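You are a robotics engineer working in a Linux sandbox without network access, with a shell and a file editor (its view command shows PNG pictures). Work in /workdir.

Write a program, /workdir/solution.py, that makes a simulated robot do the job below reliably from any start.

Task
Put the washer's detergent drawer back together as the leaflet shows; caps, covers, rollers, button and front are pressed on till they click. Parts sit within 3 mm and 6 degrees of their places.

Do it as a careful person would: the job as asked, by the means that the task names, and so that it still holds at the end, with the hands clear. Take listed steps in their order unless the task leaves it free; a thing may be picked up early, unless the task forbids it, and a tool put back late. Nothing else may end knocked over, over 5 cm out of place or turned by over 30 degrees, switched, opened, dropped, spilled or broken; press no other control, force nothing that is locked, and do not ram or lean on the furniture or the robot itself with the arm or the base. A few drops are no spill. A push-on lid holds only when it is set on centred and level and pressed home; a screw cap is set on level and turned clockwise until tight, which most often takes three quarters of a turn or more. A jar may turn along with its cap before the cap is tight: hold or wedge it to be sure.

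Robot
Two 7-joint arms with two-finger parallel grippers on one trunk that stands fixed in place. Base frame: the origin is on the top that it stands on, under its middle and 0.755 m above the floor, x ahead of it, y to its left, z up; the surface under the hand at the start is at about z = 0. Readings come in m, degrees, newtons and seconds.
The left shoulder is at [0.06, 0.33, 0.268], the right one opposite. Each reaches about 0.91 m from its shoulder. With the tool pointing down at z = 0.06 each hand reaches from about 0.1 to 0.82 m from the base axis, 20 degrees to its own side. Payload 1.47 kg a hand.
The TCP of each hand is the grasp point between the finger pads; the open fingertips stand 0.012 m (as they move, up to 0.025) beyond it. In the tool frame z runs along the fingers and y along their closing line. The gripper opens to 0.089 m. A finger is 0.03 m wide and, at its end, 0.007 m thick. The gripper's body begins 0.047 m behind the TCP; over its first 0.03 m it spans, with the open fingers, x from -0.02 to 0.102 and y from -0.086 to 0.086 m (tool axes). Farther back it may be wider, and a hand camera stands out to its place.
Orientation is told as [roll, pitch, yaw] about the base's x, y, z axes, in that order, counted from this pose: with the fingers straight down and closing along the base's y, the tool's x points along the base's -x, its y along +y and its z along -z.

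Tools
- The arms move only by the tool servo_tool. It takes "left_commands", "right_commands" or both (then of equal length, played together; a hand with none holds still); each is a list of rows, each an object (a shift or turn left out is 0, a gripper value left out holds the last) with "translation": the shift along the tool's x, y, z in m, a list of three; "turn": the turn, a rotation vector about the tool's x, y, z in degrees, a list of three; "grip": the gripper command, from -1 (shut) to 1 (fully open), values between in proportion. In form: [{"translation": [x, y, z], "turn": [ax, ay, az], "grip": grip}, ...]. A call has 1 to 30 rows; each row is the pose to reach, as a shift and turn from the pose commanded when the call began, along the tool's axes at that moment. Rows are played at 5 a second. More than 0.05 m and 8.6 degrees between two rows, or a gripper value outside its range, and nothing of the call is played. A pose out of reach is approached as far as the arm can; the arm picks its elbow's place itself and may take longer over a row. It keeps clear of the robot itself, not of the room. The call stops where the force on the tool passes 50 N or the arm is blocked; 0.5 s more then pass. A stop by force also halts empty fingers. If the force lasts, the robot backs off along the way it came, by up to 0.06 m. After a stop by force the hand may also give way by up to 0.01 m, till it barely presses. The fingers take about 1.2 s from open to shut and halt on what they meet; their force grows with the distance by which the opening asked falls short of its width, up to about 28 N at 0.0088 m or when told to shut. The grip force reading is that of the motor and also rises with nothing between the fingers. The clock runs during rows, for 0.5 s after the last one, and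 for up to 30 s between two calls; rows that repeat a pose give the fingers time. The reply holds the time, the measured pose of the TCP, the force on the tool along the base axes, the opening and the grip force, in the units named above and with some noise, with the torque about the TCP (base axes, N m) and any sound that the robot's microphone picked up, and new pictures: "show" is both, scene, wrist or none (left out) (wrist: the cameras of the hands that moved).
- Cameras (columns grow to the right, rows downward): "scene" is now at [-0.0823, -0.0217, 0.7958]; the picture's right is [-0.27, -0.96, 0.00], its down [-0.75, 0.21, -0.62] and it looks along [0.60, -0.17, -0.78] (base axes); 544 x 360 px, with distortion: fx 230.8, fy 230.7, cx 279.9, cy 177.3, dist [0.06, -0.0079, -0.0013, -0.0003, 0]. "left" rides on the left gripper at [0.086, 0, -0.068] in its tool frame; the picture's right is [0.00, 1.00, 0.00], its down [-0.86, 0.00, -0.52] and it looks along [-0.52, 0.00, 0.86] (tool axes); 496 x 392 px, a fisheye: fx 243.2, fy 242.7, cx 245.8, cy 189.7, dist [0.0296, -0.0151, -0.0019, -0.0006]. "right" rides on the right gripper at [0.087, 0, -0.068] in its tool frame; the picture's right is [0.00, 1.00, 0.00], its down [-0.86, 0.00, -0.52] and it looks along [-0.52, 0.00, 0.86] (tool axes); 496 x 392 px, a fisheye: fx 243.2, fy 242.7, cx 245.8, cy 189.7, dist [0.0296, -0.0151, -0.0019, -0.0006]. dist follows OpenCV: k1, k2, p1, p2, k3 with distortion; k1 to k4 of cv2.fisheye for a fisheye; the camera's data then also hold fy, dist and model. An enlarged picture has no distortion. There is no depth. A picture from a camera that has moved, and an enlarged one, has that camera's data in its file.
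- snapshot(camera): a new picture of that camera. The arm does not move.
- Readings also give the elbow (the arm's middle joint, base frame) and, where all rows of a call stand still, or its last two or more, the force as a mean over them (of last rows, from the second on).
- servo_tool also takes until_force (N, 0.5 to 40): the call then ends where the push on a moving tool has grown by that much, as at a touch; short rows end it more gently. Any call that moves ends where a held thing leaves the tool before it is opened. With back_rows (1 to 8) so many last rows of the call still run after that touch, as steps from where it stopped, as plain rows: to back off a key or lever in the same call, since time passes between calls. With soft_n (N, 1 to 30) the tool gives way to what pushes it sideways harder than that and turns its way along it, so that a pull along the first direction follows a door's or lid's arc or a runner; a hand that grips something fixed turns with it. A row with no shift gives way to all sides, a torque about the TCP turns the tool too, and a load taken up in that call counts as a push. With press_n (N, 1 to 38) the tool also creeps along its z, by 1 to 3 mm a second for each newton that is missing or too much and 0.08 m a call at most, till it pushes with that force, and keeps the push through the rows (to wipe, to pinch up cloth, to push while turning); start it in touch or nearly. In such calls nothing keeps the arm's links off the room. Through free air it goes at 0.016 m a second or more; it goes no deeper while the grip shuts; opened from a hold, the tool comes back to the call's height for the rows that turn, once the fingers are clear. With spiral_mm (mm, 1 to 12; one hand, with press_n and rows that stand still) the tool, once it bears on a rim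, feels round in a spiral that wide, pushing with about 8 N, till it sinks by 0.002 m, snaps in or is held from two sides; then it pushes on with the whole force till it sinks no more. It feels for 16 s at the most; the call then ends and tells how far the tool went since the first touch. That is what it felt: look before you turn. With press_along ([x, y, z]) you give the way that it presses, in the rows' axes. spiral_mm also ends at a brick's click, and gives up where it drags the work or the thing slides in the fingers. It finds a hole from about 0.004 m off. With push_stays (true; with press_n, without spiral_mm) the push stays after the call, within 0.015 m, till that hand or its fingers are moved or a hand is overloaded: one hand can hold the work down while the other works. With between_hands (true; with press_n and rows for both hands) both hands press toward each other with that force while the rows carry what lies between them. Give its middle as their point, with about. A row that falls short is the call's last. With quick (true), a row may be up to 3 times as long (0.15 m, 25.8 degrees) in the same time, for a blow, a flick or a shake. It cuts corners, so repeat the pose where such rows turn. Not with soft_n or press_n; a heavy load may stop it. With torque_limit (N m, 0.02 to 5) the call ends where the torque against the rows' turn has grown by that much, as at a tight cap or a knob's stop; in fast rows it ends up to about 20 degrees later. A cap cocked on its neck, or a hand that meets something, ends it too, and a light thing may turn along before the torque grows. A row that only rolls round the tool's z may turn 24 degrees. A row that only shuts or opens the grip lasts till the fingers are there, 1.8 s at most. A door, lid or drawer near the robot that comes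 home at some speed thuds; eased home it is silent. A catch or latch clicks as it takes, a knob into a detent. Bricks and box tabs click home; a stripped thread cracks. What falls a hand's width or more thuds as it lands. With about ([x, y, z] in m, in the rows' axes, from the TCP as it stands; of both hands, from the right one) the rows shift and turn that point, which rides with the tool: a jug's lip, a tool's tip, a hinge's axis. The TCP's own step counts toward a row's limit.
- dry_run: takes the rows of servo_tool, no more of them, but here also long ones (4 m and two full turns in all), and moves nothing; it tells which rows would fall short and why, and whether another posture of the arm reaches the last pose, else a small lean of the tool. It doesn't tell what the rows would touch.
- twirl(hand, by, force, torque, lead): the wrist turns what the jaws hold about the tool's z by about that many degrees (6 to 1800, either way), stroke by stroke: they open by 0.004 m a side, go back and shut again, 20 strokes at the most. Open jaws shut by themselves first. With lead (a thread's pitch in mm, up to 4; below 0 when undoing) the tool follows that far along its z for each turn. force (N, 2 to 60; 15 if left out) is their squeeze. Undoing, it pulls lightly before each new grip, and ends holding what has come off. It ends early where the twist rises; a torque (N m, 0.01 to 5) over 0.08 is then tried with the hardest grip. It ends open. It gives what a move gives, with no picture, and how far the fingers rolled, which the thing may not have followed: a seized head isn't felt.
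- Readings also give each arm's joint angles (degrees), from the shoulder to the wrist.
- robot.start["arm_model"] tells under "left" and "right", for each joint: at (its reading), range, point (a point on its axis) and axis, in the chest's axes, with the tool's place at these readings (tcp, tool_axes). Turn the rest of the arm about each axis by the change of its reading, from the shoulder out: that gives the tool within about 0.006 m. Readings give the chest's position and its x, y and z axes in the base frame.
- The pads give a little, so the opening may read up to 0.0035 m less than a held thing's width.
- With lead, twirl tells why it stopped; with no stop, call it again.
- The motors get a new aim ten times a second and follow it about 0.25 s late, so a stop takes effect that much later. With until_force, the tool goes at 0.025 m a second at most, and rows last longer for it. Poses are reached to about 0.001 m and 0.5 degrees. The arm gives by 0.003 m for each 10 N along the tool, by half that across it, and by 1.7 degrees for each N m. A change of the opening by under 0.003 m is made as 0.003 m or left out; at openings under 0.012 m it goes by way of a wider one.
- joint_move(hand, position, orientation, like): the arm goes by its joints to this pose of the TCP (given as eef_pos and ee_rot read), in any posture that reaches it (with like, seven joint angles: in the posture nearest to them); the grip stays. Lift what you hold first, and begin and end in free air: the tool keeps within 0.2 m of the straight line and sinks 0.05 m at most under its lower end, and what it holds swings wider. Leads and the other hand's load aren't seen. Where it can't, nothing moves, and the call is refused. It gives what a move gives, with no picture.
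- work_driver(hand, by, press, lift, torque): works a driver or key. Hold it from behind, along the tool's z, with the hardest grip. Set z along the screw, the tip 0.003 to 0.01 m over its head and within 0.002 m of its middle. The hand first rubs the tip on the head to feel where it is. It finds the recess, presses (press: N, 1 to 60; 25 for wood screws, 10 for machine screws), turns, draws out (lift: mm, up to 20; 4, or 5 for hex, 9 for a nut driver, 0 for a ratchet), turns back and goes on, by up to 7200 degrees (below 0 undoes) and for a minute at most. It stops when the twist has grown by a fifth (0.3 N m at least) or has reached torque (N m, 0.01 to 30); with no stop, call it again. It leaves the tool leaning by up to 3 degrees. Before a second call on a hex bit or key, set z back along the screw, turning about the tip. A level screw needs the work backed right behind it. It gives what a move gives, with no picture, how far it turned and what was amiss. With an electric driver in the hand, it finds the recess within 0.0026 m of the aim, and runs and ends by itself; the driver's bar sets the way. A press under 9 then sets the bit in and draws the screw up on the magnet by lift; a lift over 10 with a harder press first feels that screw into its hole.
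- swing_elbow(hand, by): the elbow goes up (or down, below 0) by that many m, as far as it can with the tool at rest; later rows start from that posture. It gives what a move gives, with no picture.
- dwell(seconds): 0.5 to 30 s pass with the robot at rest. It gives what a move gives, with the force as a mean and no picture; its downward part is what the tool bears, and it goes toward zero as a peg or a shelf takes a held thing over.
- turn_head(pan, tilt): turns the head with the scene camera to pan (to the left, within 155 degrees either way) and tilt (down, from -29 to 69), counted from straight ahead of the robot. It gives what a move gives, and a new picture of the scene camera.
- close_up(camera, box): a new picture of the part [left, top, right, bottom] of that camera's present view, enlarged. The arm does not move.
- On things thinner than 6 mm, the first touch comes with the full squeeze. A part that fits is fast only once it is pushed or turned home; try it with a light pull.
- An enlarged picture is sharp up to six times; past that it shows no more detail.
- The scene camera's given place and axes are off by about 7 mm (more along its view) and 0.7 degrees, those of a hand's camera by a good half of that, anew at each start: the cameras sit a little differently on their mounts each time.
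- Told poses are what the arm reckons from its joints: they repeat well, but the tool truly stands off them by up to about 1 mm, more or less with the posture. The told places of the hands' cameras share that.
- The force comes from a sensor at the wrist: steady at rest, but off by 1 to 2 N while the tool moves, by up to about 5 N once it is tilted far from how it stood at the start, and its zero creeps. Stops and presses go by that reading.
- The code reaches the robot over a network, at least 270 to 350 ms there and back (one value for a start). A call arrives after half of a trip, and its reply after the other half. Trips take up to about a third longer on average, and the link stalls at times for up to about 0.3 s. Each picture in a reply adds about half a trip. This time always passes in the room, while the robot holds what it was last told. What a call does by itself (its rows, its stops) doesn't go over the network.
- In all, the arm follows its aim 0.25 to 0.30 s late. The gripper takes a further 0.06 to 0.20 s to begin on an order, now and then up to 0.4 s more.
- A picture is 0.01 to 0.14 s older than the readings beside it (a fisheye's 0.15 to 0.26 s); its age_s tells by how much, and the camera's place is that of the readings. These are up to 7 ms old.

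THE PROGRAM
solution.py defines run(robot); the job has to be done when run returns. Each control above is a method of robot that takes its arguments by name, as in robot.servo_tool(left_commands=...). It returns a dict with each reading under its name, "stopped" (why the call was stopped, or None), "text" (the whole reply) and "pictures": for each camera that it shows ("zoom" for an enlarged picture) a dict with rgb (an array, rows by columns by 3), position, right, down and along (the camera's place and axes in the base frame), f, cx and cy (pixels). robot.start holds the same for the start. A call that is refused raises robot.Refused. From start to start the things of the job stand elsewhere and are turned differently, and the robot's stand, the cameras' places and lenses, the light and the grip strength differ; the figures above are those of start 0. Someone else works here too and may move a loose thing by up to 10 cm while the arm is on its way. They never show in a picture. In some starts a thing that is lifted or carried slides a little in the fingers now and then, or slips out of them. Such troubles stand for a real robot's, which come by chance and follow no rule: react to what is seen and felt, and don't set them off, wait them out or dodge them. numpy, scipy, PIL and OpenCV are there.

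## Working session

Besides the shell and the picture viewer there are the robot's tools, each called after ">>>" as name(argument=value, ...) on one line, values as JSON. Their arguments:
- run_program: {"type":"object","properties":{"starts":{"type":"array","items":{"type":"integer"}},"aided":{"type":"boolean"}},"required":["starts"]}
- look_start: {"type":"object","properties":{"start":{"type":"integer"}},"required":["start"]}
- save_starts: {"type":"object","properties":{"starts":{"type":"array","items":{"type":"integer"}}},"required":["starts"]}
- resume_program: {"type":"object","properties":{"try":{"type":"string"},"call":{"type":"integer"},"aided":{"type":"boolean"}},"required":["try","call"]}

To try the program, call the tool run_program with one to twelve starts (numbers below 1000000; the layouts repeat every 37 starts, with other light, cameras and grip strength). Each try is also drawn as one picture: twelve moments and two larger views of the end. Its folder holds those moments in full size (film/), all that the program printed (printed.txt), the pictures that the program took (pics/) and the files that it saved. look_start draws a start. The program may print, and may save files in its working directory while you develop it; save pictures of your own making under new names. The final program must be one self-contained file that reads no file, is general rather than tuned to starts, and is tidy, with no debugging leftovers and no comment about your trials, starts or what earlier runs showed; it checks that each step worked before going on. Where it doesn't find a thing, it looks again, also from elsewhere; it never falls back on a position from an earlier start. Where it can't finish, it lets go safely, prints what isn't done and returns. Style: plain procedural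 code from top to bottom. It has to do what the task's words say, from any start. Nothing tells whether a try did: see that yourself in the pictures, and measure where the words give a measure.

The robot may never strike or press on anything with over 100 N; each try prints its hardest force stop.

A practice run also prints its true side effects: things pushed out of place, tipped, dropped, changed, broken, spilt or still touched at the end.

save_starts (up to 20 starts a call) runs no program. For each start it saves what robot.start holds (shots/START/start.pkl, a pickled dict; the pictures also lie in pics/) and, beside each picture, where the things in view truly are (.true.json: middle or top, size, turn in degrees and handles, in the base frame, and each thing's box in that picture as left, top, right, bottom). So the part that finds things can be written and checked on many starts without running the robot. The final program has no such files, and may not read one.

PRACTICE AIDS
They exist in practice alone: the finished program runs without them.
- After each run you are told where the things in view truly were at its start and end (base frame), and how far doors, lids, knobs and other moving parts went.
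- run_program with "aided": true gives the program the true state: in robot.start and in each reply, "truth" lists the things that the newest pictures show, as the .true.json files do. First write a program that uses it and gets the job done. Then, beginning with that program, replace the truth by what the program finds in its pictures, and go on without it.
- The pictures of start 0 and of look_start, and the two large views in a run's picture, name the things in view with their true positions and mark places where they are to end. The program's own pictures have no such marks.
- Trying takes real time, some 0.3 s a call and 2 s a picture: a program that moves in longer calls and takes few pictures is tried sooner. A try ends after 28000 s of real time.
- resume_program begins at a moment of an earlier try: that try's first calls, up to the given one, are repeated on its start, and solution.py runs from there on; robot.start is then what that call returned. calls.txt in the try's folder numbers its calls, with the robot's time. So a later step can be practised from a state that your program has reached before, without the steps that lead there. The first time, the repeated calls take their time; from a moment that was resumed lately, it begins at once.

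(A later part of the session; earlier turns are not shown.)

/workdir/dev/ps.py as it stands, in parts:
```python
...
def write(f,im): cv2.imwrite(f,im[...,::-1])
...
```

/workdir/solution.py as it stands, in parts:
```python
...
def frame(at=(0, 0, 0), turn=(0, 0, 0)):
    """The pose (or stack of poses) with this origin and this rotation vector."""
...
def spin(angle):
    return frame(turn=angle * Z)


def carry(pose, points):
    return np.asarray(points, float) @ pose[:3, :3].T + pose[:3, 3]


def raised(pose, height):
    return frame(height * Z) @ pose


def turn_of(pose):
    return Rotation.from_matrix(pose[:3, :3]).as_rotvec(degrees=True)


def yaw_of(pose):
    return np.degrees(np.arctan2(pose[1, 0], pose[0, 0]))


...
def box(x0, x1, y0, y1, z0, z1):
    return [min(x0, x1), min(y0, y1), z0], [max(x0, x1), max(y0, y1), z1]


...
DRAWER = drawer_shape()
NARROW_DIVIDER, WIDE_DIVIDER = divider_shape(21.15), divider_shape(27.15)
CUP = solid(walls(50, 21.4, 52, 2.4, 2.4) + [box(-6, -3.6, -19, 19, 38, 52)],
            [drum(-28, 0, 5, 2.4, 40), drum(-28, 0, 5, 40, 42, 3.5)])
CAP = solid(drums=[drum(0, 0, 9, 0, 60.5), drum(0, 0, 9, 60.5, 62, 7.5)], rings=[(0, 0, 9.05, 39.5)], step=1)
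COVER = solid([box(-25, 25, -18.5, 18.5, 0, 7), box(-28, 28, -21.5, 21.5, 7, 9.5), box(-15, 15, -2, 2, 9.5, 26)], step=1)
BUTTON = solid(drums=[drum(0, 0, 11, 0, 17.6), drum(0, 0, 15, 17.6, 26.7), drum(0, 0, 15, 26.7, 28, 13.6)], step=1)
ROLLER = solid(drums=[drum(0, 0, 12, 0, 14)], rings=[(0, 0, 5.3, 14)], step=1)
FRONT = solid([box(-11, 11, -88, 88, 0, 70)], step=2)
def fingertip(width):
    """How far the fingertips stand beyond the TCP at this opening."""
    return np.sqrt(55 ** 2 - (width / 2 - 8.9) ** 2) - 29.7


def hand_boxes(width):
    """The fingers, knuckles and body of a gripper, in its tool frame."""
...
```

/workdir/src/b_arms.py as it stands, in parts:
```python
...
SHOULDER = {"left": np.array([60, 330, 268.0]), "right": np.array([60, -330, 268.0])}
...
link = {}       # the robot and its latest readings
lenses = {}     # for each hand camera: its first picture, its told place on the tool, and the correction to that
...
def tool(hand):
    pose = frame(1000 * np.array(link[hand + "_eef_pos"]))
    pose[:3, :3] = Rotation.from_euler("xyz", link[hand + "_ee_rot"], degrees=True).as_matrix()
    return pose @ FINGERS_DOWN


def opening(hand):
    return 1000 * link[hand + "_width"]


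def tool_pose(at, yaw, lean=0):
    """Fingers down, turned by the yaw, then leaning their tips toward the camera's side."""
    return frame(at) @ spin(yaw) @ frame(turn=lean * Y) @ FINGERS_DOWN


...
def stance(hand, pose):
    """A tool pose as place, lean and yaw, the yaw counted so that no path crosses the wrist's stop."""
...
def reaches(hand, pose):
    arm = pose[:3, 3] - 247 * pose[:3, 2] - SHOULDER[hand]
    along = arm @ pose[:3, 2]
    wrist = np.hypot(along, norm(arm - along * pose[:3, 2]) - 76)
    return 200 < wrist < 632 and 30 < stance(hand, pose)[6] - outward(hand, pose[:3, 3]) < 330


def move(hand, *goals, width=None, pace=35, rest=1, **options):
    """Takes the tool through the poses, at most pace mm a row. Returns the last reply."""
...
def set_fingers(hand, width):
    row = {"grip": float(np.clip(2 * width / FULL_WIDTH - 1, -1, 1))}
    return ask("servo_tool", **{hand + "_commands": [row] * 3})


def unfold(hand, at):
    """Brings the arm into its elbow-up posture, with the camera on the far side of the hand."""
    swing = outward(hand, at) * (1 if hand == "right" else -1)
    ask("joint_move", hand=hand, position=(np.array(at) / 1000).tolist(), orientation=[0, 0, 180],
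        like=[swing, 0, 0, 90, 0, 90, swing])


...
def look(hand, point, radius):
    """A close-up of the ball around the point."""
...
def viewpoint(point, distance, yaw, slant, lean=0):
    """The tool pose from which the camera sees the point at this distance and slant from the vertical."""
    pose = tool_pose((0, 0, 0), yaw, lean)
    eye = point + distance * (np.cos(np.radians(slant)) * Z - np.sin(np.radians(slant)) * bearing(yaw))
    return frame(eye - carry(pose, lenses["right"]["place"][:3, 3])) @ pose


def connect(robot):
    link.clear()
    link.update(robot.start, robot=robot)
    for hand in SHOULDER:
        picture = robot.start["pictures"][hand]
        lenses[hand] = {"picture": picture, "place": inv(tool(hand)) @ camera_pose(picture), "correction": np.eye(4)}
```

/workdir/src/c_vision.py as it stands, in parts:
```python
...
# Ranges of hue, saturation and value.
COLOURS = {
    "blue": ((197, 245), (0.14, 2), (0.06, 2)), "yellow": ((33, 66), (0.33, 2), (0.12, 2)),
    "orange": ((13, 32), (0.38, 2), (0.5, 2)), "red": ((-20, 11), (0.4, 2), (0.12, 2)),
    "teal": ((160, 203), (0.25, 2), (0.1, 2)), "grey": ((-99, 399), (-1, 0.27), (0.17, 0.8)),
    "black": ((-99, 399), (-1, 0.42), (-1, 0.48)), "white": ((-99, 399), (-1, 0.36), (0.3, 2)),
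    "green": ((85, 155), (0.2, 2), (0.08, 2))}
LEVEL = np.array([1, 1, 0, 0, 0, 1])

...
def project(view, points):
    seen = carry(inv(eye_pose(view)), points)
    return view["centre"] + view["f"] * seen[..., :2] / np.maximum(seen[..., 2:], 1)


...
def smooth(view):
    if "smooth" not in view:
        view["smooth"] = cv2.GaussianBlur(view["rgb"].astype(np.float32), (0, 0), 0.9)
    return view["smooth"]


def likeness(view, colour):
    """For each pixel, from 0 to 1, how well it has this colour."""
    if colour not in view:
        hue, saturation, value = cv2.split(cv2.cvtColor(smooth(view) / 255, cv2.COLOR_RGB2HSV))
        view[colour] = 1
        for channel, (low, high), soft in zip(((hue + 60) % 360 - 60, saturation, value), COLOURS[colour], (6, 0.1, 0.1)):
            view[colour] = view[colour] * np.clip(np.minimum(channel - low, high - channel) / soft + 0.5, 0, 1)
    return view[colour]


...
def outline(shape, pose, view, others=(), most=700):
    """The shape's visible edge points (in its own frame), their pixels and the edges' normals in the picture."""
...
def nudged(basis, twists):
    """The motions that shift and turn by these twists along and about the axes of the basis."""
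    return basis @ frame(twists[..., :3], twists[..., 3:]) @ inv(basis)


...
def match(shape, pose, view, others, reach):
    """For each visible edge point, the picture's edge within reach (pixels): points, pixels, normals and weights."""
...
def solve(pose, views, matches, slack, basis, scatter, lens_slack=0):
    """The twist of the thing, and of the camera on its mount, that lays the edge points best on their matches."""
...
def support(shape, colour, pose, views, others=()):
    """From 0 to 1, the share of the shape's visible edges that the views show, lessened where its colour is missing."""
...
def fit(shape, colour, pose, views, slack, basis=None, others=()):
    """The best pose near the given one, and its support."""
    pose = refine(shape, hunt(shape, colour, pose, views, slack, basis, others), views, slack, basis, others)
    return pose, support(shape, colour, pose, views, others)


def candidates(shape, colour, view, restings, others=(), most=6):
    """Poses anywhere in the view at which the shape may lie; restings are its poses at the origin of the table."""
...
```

```bash
cd /workdir/src && python3 - <<'EOF'
s=open('c_vision.py').read()
a=s.index('COLOURS = {');b=s.index('LEVEL =')
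s=s[:a]+'''COLOURS = {
    "blue": ((193, 245), (0.12, 2), (0.06, 2)), "yellow": ((37, 78), (0.27, 2), (0.12, 2)),
    "orange": ((20, 42), (0.36, 2), (0.33, 2)), "red": ((-20, 16), (0.42, 2), (0.12, 2)),
    "teal": ((147, 196), (0.27, 2), (0.1, 2)), "grey": ((-99, 399), (-1, 0.26), (0.17, 0.8)),
    "black": ((-99, 399), (-1, 0.3), (-1, 0.47)), "white": ((-99, 399), (-1, 0.24), (0.27, 2)),
    "green": ((95, 150), (0.2, 2), (0.08, 2))}
'''+s[b:]
s=s.replace('cv2.cvtColor(smooth(view) / 255, cv2.COLOR_RGB2HSV)','cv2.cvtColor(smooth(view) / np.float32(255 * lenses[view["hand"]]["white"]), cv2.COLOR_RGB2HSV)')
open('c_vision.py','w').write(s)
s=open('b_arms.py').read()
s=s.replace('"correction": np.eye(4)}','"correction": np.eye(4),\n                        "white": np.array([1.1, 1, 0.9])}')
open('b_arms.py','w').write(s)
EOF
cat > d_job.py <<'EOF'


# ---------------------------------------------------------------------------------- the things


def part(shape, colour, repeat, host, seat, entry, grips, press=None):
    """repeat: the turn after which it looks the same (0: round). seat: its place on its host. entry: the height
    over the seat at which it meets the host. grips: (point between the pads, fingertips' depth past it, yaw, width).
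    press: the opening and the points with which it is pressed till it clicks."""
    return {"shape": shape, "colour": colour, "repeat": repeat, "host": host, "seat": frame(seat), "entry": entry,
            "grips": grips, "press": press, "pose": None, "done": False}


def divider(shape, colour, x, y):
    return part(shape, colour, 180, "drawer", (x, y, 3), 39, [((0, 0, 50), 9, 90, 3)])


def cup(colour, y):
    return part(CUP, colour, 360, "drawer", (46, y, 3), 39, [((0, 0, 46.5), 5.5, 0, 42.8)])


def cap(colour):
    return part(CAP, colour, 0, colour + " cup", (-28, 0, 2.4), 40, [((0, 0, 52), 10, 0, 18)], (0, [(0, 0, 62)]))


def cover(colour):
    return part(COVER, colour, 180, colour + " cup", (22, 0, 45), 7, [((0, 0, 18), 7.5, 0, 4)], (0, [(0, 0, 26)]))


def roller(y):
    return part(ROLLER, "black", 0, "drawer", (-116, y, 23.5), 19, [((0, 0, 7), 5.5, 0, 24)], (11, [(0, 0, 14)]))


def kit():
    """The drawer and its parts, in the leaflet's order."""
    return {
        "drawer": part(DRAWER, "white", 360, None, (0, 0, 0), 0, []),
        "red divider": divider(NARROW_DIVIDER, "red", -55, -53),
        "grey divider": divider(WIDE_DIVIDER, "grey", -70, 0),
        "teal divider": divider(WIDE_DIVIDER, "teal", 20, 0),
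        "blue cup": cup("blue", 53), "yellow cup": cup("yellow", -53),
        "blue cap": cap("blue"), "yellow cap": cap("yellow"),
        "blue cover": cover("blue"), "yellow cover": cover("yellow"),
        "button": part(BUTTON, "orange", 0, "drawer", (-65, 53, 33), 14, [((0, 0, 22), 9, 0, 30)], (0, [(0, 0, 28)])),
        "left roller": roller(59), "right roller": roller(-59),
        "front": part(FRONT, "white", 360, "drawer", (112, 0, 4), 38, [((0, 0, 58), 12, 90, 22)], (0, [(0, 0, 70)]))}


things = {}


def others(*names):
    """Shapes and poses of all known things but the named ones."""
    return [(thing["shape"], thing["pose"]) for name, thing in things.items() if name not in names and thing["pose"] is not None]


def riders(name):
    """The parts that have been fitted to this thing, and to those."""
    return [rider for other, thing in things.items() if thing["host"] == name and thing["done"] for rider in [other] + riders(other)]


def set_pose(name, pose):
    """Notes where the thing is now; what is fitted to it goes along."""
    for rider in riders(name):
        things[rider]["pose"] = pose @ inv(things[name]["pose"]) @ things[rider]["pose"]
    things[name]["pose"] = pose


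def centre(name):
    return carry(things[name]["pose"], things[name]["shape"]["middle"])


def seat(name):
    return things[things[name]["host"]]["pose"] @ things[name]["seat"]


def refit(name, views, slack, basis=None):
    thing = things[name]
    return fit(thing["shape"], thing["colour"], thing["pose"], views, slack, basis, others(name))


def clearance(pose, width, obstacles):
    """The gap between the hand at this tool pose and the nearest of the obstacles, 20 at the most."""
    boxes = np.array(hand_boxes(width) + [box(20, 104, -18, 18, -110, -50)])
    gap = 20.0
    for shape, place in obstacles:
        points = carry(inv(pose) @ place, shape["skin"])
        points = points[(points[:, 2] < 45) & (np.abs(points[:, 1]) < 110) & (np.abs(points[:, 0] - 32) < 92)][:, None]
        if len(points):
            gap = min(gap, np.maximum(boxes[:, 0] - points, points - boxes[:, 1]).max(2).min())
    return gap


# ---------------------------------------------------------------------------------- finding

TRAY = 5


def search(name, view):
    """The best pose of the thing, standing anywhere in the view, and its support."""
    thing, around = things[name], others(name, *riders(name))
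    shape, colour, repeat = thing["shape"], thing["colour"], thing["repeat"]
    step = 5 if shape["radius"] > 80 else 10
    restings = [raised(spin(yaw), 0 if name == "drawer" else TRAY) for yaw in range(0, repeat or 1, step)]
    slack = [5, 5, 5, 0.5, 0.5, 3] if name == "drawer" else [3, 3, 0, 0, 0, 5 * bool(repeat)]
    found = [fit(shape, colour, pose, [view], slack, others=around) for pose in candidates(shape, colour, view, restings, around)]
    if not found:
        return None, 0
    pose = max(found, key=lambda entry: entry[1])[0]
    if repeat == 360:
        found.append(fit(shape, colour, pose @ spin(180), [view], slack, others=around))
    return max(found, key=lambda entry: entry[1])


def calibrate(hand, views):
    """Finds how the camera sits on its mount, and its colour cast, from several views of the drawer."""
    lens, pose = lenses[hand], things["drawer"]["pose"]
    matches = [match(DRAWER, refit("drawer", [view], [6, 6, 5, 0.6, 0.6, 1])[0], view, (), 2.5) for view in views]
    pose = frame(pose[:3, 3] * [1, 1, 0], yaw_of(pose) * Z)
    for scatter in 6, 1, 0.7:
        basis = frame(pose[:3, 3])
        twist = solve(pose, views, matches, 20 * LEVEL, basis, scatter, lens_slack=1)
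        pose = nudged(basis, twist[:6]) @ pose
        lens["correction"] = lens["correction"] @ frame(twist[6:9], twist[9:])
        matches = [match(DRAWER, pose, view, (), 2.5) for view in views]
    set_pose("drawer", pose)
    columns, rows = np.round(project(views[0], carry(pose, matches[0][0] * [0.8, 0.8, 1]))).astype(int).T
    white = np.median(smooth(views[0])[rows, columns], 0)
    lens["white"] = white / white.mean()
    return support(DRAWER, "white", pose, views)


# ---------------------------------------------------------------------------------- handling

CLEAR = 92      # the height over all parts, at which things are carried


def travel(hand, goal, height, **options):
    """Goes up to that height of the TCP, across, and down to the goal."""
    here = tool(hand)
    height = max(height, min(here[2, 3], goal[2, 3]))
    way = [raised(pose, height - pose[2, 3]) for pose in (here, goal) if pose[2, 3] < height - 1]
    if norm(here[:2, 3] - goal[:2, 3]) < 8 and norm(turn_of(inv(here) @ goal)) < 8:
        way = []
    return move(hand, *way, goal, **options)


def grip_pose(grip, yaw, lean, shift=0):
    """The tool's pose in the part's frame."""
    point, depth, _, width = grip
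    return tool_pose(point, yaw, lean) @ frame((shift, 0, depth - fingertip(width)))


def hand_height(pose, width):
    """The height of the hand's lowest corner."""
    return min(carry(pose, [[x, y, corners[1][2]] for x in (corners[0][0], corners[1][0]) for y in (corners[0][1], corners[1][1])])[:, 2].min()
               for corners in hand_boxes(width) + [box(20, 104, -18, 18, -110, -50)])


def choose_grip(hand, name):
    """The best way to take the part so that it can be fitted: the tool's pose in the part's frame, the opening."""
    thing, choices = things[name], []
    target, around = seat(name), others(name)
    for grip in thing["grips"]:
        width = grip[3]
        for yaw in (grip[2], grip[2] + 180) if thing["repeat"] else range(0, 360, 15):
            for lean in 0, 10, 20:
                for shift in (0, 4, -4) if "roller" in name else (0,):
                    hold = grip_pose(grip, yaw, lean, shift)
                    take = thing["pose"] @ hold
                    if not (reaches(hand, take) and reaches(hand, raised(take, 100))):
                        continue
                    room = clearance(take, width + 12, around)
                    for turn in range(0, 360, thing["repeat"] or 90):
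                        put = target @ spin(turn if thing["repeat"] else turn - yaw) @ hold
                        if reaches(hand, put) and reaches(hand, raised(put, 70)):
                            short = 11 * ("cap" in name)
                            gap = clearance(raised(put, short), width + 6, around)
                            cost = (lean / 5 + abs(shift) / 4 + 3 * max(0, 4 - room) + 3 * max(0, 2 - gap) + abs(stance(hand, put)[6] - 180) / 60
                                    + abs(stance(hand, take)[6] - stance(hand, put)[6]) / 90)
                            choices.append((cost, hold, width, inv(target) @ put @ inv(hold), room, gap))
    return min(choices, key=lambda choice: choice[0]) if choices else None


def heard_click(reply):
    return "click" in reply["text"]


def pick(hand, name):
    thing = things[name]
    cost, hold, width, turned, room, gap = choose_grip(hand, name)
    note(name, "grip", round(cost, 1), stance(hand, thing["pose"] @ hold).round(), round(room, 1), round(gap, 1))
    travel(hand, raised(thing["pose"] @ hold, 50), CLEAR + 25, width=max(width + 12, 40))
    view = look(hand, centre(name), thing["shape"]["radius"] + 25)
    before = thing["pose"]
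    thing["pose"], seen = refit(name, [view], [3, 3, 0.5, 1, 1, 3 * bool(thing["repeat"])])
    note(name, "seen", round(seen, 2), delta(before, thing["pose"]), draw=(view, [name]))
    if seen < 0.4:
        return None
    thing["pose"] = frame(carry(thing["pose"], thing["grips"][0][0]), yaw_of(thing["pose"]) * Z) @ frame(-np.array(thing["grips"][0][0]))
    take = thing["pose"] @ hold
    move(hand, raised(take, 25), width=max(width + 12, 14), rest=3)
    reply = move(hand, take, pace=5, until_force=6)
    note(name, "down", delta(take, tool(hand)), reply=reply)
    reply = set_fingers(hand, 0)
    note(name, "gripped", reply=reply)
    hold = inv(thing["pose"]) @ tool(hand)
    move(hand, raised(tool(hand), 20), pace=10, rest=0)
    return hold, width, turned


def place(hand, name, hold, width, turned):
    thing = things[name]
    host = thing["host"]
    hover = thing["entry"] + 12
    reply = travel(hand, raised(seat(name) @ turned @ hold, hover), CLEAR + hold[2, 3], pace=30)
    note(name, "carried", reply=reply)
    thing["pose"] = tool(hand) @ inv(hold)
    views = [look(hand, seat(name)[:3, 3] + thing["entry"] * Z, 110), look(hand, centre(name) - 8 * Z, thing["shape"]["radius"] + 22)]
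    before = things["drawer"]["pose"]
    pose, seen = refit("drawer", views, [2, 2, 0.4, 0.15, 0.15, 1])
    set_pose("drawer", pose)
    note("drawer", round(seen, 2), delta(before, pose))
    if host != "drawer":
        before = things[host]["pose"]
        pose, seen = refit(host, views, [0.7, 0.5, 0.3, 0.2, 0.2, 0.5])
        set_pose(host, pose)
        note(host, round(seen, 2), delta(before, pose))
    before = thing["pose"]
    thing["pose"], seen = refit(name, views[1:], [1.5, 0.6, 1, 0.4, 1.5, 0.5], tool(hand) @ frame(15 * Z))
    note(name, "in hand", round(seen, 2), delta(tool(hand) @ frame(15 * Z), thing["pose"] @ inv(before) @ tool(hand) @ frame(15 * Z)), draw=(views[0], [name, host]))
    note(draw=(views[1], [name, host]))
    hold = inv(thing["pose"]) @ tool(hand)
    put = seat(name) @ turned @ hold
    move(hand, raised(put, thing["entry"] + 5), pace=5)
    note(name, "above", delta(raised(put, thing["entry"] + 5), tool(hand)))
    short = 11 * ("cap" in name)
    reply = move(hand, raised(put, short - 1.5 * (not short)), pace=3, until_force=7)
    note(name, "in", delta(put, tool(hand)), reply=reply)
    reply = set_fingers(hand, max(12, width + 6))
    thing["pose"], thing["done"] = seat(name) @ turned, True
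    move(hand, raised(tool(hand), 30))
    if thing["press"]:
        gape, spots = thing["press"]
        for spot in spots:
            top = tool_pose(carry(thing["pose"], spot) + fingertip(gape) * Z, stance(hand, put)[6])
            if "roller" in name:
                top = frame((top[:3, 3] - 5 * things["drawer"]["pose"][:3, 0]) - top[:3, 3]) @ top
            move(hand, raised(top, 16 + short), width=gape, rest=5)
            reply = move(hand, raised(top, -3), pace=3, until_force=3)
            note(name, "touch", delta(top, tool(hand)), reply=reply)
            for force in 15, 27, 38:
                reply = ask("servo_tool", **{hand + "_commands": [{}] * 3}, press_n=force)
                note(name, "press", force, delta(top, tool(hand)), reply=reply)
                if heard_click(reply):
                    break
            move(hand, raised(top, 0.5), rest=2)
            move(hand, raised(top, 8), rest=0)
            reply = move(hand, raised(top, -3), pace=2, until_force=3)
            note(name, "touch", delta(top, tool(hand)), reply=reply)
            move(hand, raised(top, 30))
    set_fingers(hand, 60)
    view = look(hand, centre(name), thing["shape"]["radius"] + 40)
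    pose, seen = refit(name, [view], [1, 1, 3, 1, 1, 1])
    note(name, "after", round(seen, 2), delta(thing["pose"], pose), draw=(view, [name]))


def run(robot):
    connect(robot)
    things.clear()
    things.update(kit())
    for hand in SHOULDER:
        if tool(hand)[2, 3] < 340:
            move(hand, raised(tool(hand), 350 - tool(hand)[2, 3]))
    unfold("left", (400, 440, 340))
    unfold("right", (520, -250, 340))
    hand, spot = "right", np.array([540, -200, 20.0])
    move(hand, viewpoint(spot, 400, 180, 12, -6), pace=45)
    views = [look(hand, spot, 290)]
    things["drawer"]["pose"], seen = search("drawer", views[0])
    note("drawer", seen)
    for yaw, slant, lean, distance in (250, 25, 0, 300), (180, 5, -15, 230), (110, 25, 0, 300), (150, 35, 12, 250):
        move(hand, viewpoint(centre("drawer"), distance, yaw, slant, lean), pace=45)
        views.append(look(hand, centre("drawer"), 150))
    seen = calibrate(hand, views[::-1])
    note("calibrated", round(seen, 2), delta(np.eye(4), lenses[hand]["correction"]), lenses[hand]["white"].round(2))
    for y, names in (-480, ["front", "red divider", "grey divider", "teal divider", "left roller", "right roller"]), (90, [
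            "blue cup", "yellow cup", "blue cover", "yellow cover", "blue cap", "yellow cap", "button"]):
        spot = np.array([520, y, 20.0])
        move(hand, viewpoint(spot, 330, 180 + 30 * (y > 0), 25, 0), pace=45)
        view = look(hand, spot, 190)
        for name in names:
            things[name]["pose"], seen = search(name, view)
            note(name, round(seen, 2), off_truth(name))
        note(draw=(view, names))
    for name in list(things)[1:]:
        held = pick(hand, name)
        if held:
            place(hand, name, *held)
    move(hand, raised(tool(hand), 120))
EOF
cat > ../dev/x_log.py <<'EOF'


# ---- development only
import pickle as _pickle, re as _re, traceback as _tb
_LOG=open('log.txt','w'); _N=[0]; _CALLS=[]
_NAMES={'detergent drawer':'drawer','liquid gate':'teal divider','powder baffle':'grey divider','prewash divider':'red divider','bleach cup':'yellow cup','softener cup':'blue cup','yellow siphon cap':'yellow cap','blue siphon cap':'blue cap','yellow cup cover':'yellow cover','blue cup cover':'blue cover','guide roller':'roller','release button':'button','drawer front panel':'front','detergent drawer leaflet':'stand'}
_TRUTH={}
def delta(a,b):
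    d=inv(a)@b; return '['+' '.join('%.1f'%v for v in np.r_[d[:3,3],turn_of(d)])+']'
def off_truth(name):
    c=[t for k,t in _TRUTH.items() if _NAMES.get(t['name'])==name.replace('left ','').replace('right ','')]
    if not c or things[name]['pose'] is None: return '?'
    t=min(c,key=lambda t:norm(np.array(t['centre'])*1000-centre(name)))
    return 'off %s yaw %.1f tilt %s'%((centre(name)-np.array(t['centre'])*1000).round(1).tolist(),(yaw_of(things[name]['pose'])-t['yaw']+180)%180-90,t['tilt'])
def note(*a,reply=None,draw=None,hand='right'):
    s=' '.join(str(round(x,2) if isinstance(x,float) else x) for x in a)
    if reply is not None:
        extra=[l for l in reply['text'].split('\n') if not _re.match(r'(time_s|left[_ ]|right[_ ]|chest |head pan)',l)]
        s+=' F%s w%.1f/%.1f '%(reply.get(hand+'_contact_force'),1000*reply['left_width'],1000*reply['right_width'])+' '.join(e.replace('the force on the tool changed by as much as was asked; the commanded pose now lies on the row\'s line, as far along as the tool got','UF') for e in extra)
    if draw is not None:
        v,names=draw; im=v['rgb'].copy()
        for k,n in enumerate(names):
            if things[n]['pose'] is not None:
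                for u in outline(things[n]['shape'],things[n]['pose'],v,others(n))[1].round().astype(int): im[u[1],u[0]]=((255,0,255),(0,255,255))[k%2]
        _N[0]+=1; cv2.imwrite('d%03d.png'%_N[0],im[...,::-1]); s+=' <d%d>'%_N[0]
    _LOG.write('%d %.0f %s\n'%(len(_CALLS),link['time_s'],s)); _LOG.flush()
_ask=ask
def ask(name,**k):
    try: r=_ask(name,**k)
    except Exception as e:
        _CALLS.append((name,k,e.args)); raise
    _CALLS.append((name,k,r))
    for t in r.get('truth') or []:
        key=t['name']
        if key=='guide roller': key+=str(sum(1 for u in r['truth'][:r['truth'].index(t)] if u['name']==key))
        _TRUTH[key]=t
    if r.get('stopped') and 'as much as was asked' not in str(r['stopped']): _LOG.write('%d STOP %s\n'%(len(_CALLS),r['stopped']))
    for l in r['text'].split('\n'):
        if _re.search('sound|heard|short',l): _LOG.write('%d TEXT %s\n'%(len(_CALLS),l[:200]))
    return r
_run=run
def run(robot):
    try: _run(robot)
    except Exception:
        _LOG.write(_tb.format_exc()); raise
    finally:
        _LOG.flush(); _pickle.dump((dict(robot.start),_CALLS),open('calls.pkl','wb'))
EOF
cat > ../dev/build.sh <<'EOF'
#!/bin/sh
cd /workdir; cat src/[a-z]_*.py dev/x_log.py $1 > solution.py; python3 -m py_compile solution.py
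EOF
chmod +x ../dev/build.sh; ../dev/build.sh
```

```text
(no output)
```

>>> run_program(starts=[4,6,10], aided=true)

```text
start 4: the program crashed; ended at 80 s after 33 calls; force stops 0; side effects: none; picture: runs/012_start4/film.png
truly, at the start (base frame, m): detergent drawer middle [0.509, -0.227, 0.024], turned 95.0 degrees; liquid gate middle [0.52, -0.635, 0.035], turned 86.0 degrees; powder baffle middle [0.525, -0.555, 0.035], turned 86.0 degrees; prewash divider middle [0.53, -0.48, 0.035], turned 86.0 degrees; bleach cup middle [0.475, -0.04, 0.031], turned 90.0 degrees; softener cup middle [0.475, 0.033, 0.031], turned 90.0 degrees; yellow siphon cap middle [0.493, 0.107, 0.036], turned 90.0 degrees; yellow cup cover middle [0.578, -0.036, 0.018], turned 90.0 degrees; guide roller middle [0.59, -0.567, 0.012], turned 86.0 degrees; blue siphon cap middle [0.437, 0.107, 0.036], turned 90.0 degrees; blue cup cover middle [0.578, 0.037, 0.018], turned 90.0 degrees; guide roller middle [0.594, -0.503, 0.012], turned 86.0 degrees; release button middle [0.57, 0.115, 0.019], turned 90.0 degrees; drawer front panel middle [0.457, -0.556, 0.04], turned 86.0 degrees; green drying tray middle [0.51, 0.045, 0.006], turned 90.0 degrees; detergent drawer leaflet middle [0.26, -0.25, 0.133], turned 90.0 degrees
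truly, at the end (base frame, m): detergent drawer middle [0.509, -0.229, 0.024], turned 95.0 degrees; liquid gate middle [0.52, -0.635, 0.035], turned 86.0 degrees; powder baffle middle [0.525, -0.555, 0.035], turned 86.0 degrees; prewash divider middle [0.463, -0.288, 0.034], turned 95.0 degrees; bleach cup middle [0.475, -0.04, 0.031], turned 90.0 degrees; softener cup middle [0.475, 0.033, 0.031], turned 90.0 degrees; yellow siphon cap middle [0.493, 0.107, 0.036], turned 90.0 degrees; yellow cup cover middle [0.578, -0.036, 0.018], turned 90.0 degrees; guide roller middle [0.59, -0.567, 0.012], turned 86.0 degrees; blue siphon cap middle [0.437, 0.107, 0.036], turned 90.0 degrees; blue cup cover middle [0.578, 0.037, 0.018], turned 90.0 degrees; guide roller middle [0.594, -0.503, 0.012], turned 86.0 degrees; release button middle [0.57, 0.115, 0.019], turned 90.0 degrees; drawer front panel middle [0.457, -0.555, 0.04], turned 86.0 degrees; detergent drawer leaflet middle [0.26, -0.25, 0.133], turned 90.0 degrees; green drying tray middle [0.525, -0.56, 0.009], turned 86.0 degrees
Traceback (most recent call last):
  File "solution.py", line 925, in run
    try: _run(robot)
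         ~~~~^^^^^^^
  File "solution.py", line 879, in run
    held = pick(hand, name)
  File "solution.py", line 773, in pick
    cost, hold, width, turned, room, gap = choose_grip(hand, name)
    ^^^^^^^^^^^^^^^^^^^^^^^^^^^^^^^^^^^^
TypeError: cannot unpack non-iterable NoneType object

start 6: the program crashed; ended at 82 s after 32 calls; force stops 0; side effects: none; picture: runs/012_start6/film.png
truly, at the start (base frame, m): detergent drawer middle [0.535, -0.267, 0.024], turned 88.0 degrees; liquid gate middle [0.506, -0.623, 0.035], turned 83.0 degrees; powder baffle middle [0.516, -0.543, 0.035], turned 83.0 degrees; prewash divider middle [0.525, -0.469, 0.035], turned 83.0 degrees; bleach cup middle [0.475, -0.04, 0.031], turned 90.0 degrees; softener cup middle [0.475, 0.033, 0.031], turned 90.0 degrees; yellow siphon cap middle [0.493, 0.107, 0.036], turned 90.0 degrees; yellow cup cover middle [0.578, -0.036, 0.018], turned 90.0 degrees; guide roller middle [0.579, -0.558, 0.012], turned 83.0 degrees; blue siphon cap middle [0.437, 0.107, 0.036], turned 90.0 degrees; blue cup cover middle [0.578, 0.037, 0.018], turned 90.0 degrees; guide roller middle [0.587, -0.494, 0.012], turned 83.0 degrees; release button middle [0.57, 0.115, 0.019], turned 90.0 degrees; drawer front panel middle [0.447, -0.54, 0.04], turned 83.0 degrees; detergent drawer leaflet middle [0.26, -0.25, 0.133], turned 90.0 degrees; green drying tray middle [0.51, 0.045, 0.006], turned 90.0 degrees
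truly, at the end (base frame, m): detergent drawer middle [0.535, -0.267, 0.024], turned 88.0 degrees; liquid gate middle [0.506, -0.623, 0.035], turned 83.0 degrees; powder baffle middle [0.515, -0.543, 0.035], turned 83.0 degrees; prewash divider middle [0.482, -0.318, 0.034], turned 88.0 degrees; bleach cup middle [0.475, -0.04, 0.031], turned 90.0 degrees; softener cup middle [0.475, 0.033, 0.031], turned 90.0 degrees; yellow siphon cap middle [0.493, 0.107, 0.036], turned 90.0 degrees; yellow cup cover middle [0.578, -0.036, 0.018], turned 90.0 degrees; guide roller middle [0.579, -0.558, 0.012], turned 83.0 degrees; blue siphon cap middle [0.437, 0.107, 0.036], turned 90.0 degrees; blue cup cover middle [0.578, 0.037, 0.018], turned 90.0 degrees; guide roller middle [0.587, -0.494, 0.012], turned 83.0 degrees; release button middle [0.57, 0.115, 0.019], turned 90.0 degrees; drawer front panel middle [0.447, -0.54, 0.04], turned 83.0 degrees; detergent drawer leaflet middle [0.26, -0.25, 0.133], turned 90.0 degrees; green drying tray middle [0.515, -0.548, 0.009], turned 83.0 degrees
Traceback (most recent call last):
  File "solution.py", line 925, in run
    try: _run(robot)
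         ~~~~^^^^^^^
  File "solution.py", line 879, in run
    held = pick(hand, name)
  File "solution.py", line 773, in pick
    cost, hold, width, turned, room, gap = choose_grip(hand, name)
    ^^^^^^^^^^^^^^^^^^^^^^^^^^^^^^^^^^^^
TypeError: cannot unpack non-iterable NoneType object

start 10: the program ran to its end; ended at 507 s after 263 calls; force stops 0; side effects: none; picture: runs/012_start10/film.png
truly, at the start (base frame, m): detergent drawer middle [0.532, -0.226, 0.024], turned 108.0 degrees; liquid gate middle [0.495, -0.573, 0.035], turned 87.0 degrees; powder baffle middle [0.499, -0.493, 0.035], turned 87.0 degrees; prewash divider middle [0.503, -0.418, 0.035], turned 87.0 degrees; bleach cup middle [0.475, 0.01, 0.031], turned 90.0 degrees; softener cup middle [0.475, 0.083, 0.031], turned 90.0 degrees; yellow siphon cap middle [0.493, 0.157, 0.036], turned 90.0 degrees; yellow cup cover middle [0.578, 0.014, 0.018], turned 90.0 degrees; guide roller middle [0.564, -0.503, 0.012], turned 87.0 degrees; blue siphon cap middle [0.437, 0.157, 0.036], turned 90.0 degrees; blue cup cover middle [0.578, 0.087, 0.018], turned 90.0 degrees; guide roller middle [0.567, -0.439, 0.012], turned 87.0 degrees; release button middle [0.57, 0.165, 0.019], turned 90.0 degrees; drawer front panel middle [0.431, -0.495, 0.04], turned 87.0 degrees; detergent drawer leaflet middle [0.26, -0.2, 0.133], turned 90.0 degrees; green drying tray middle [0.51, 0.095, 0.006], turned 90.0 degrees
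truly, at the end (base frame, m):
```

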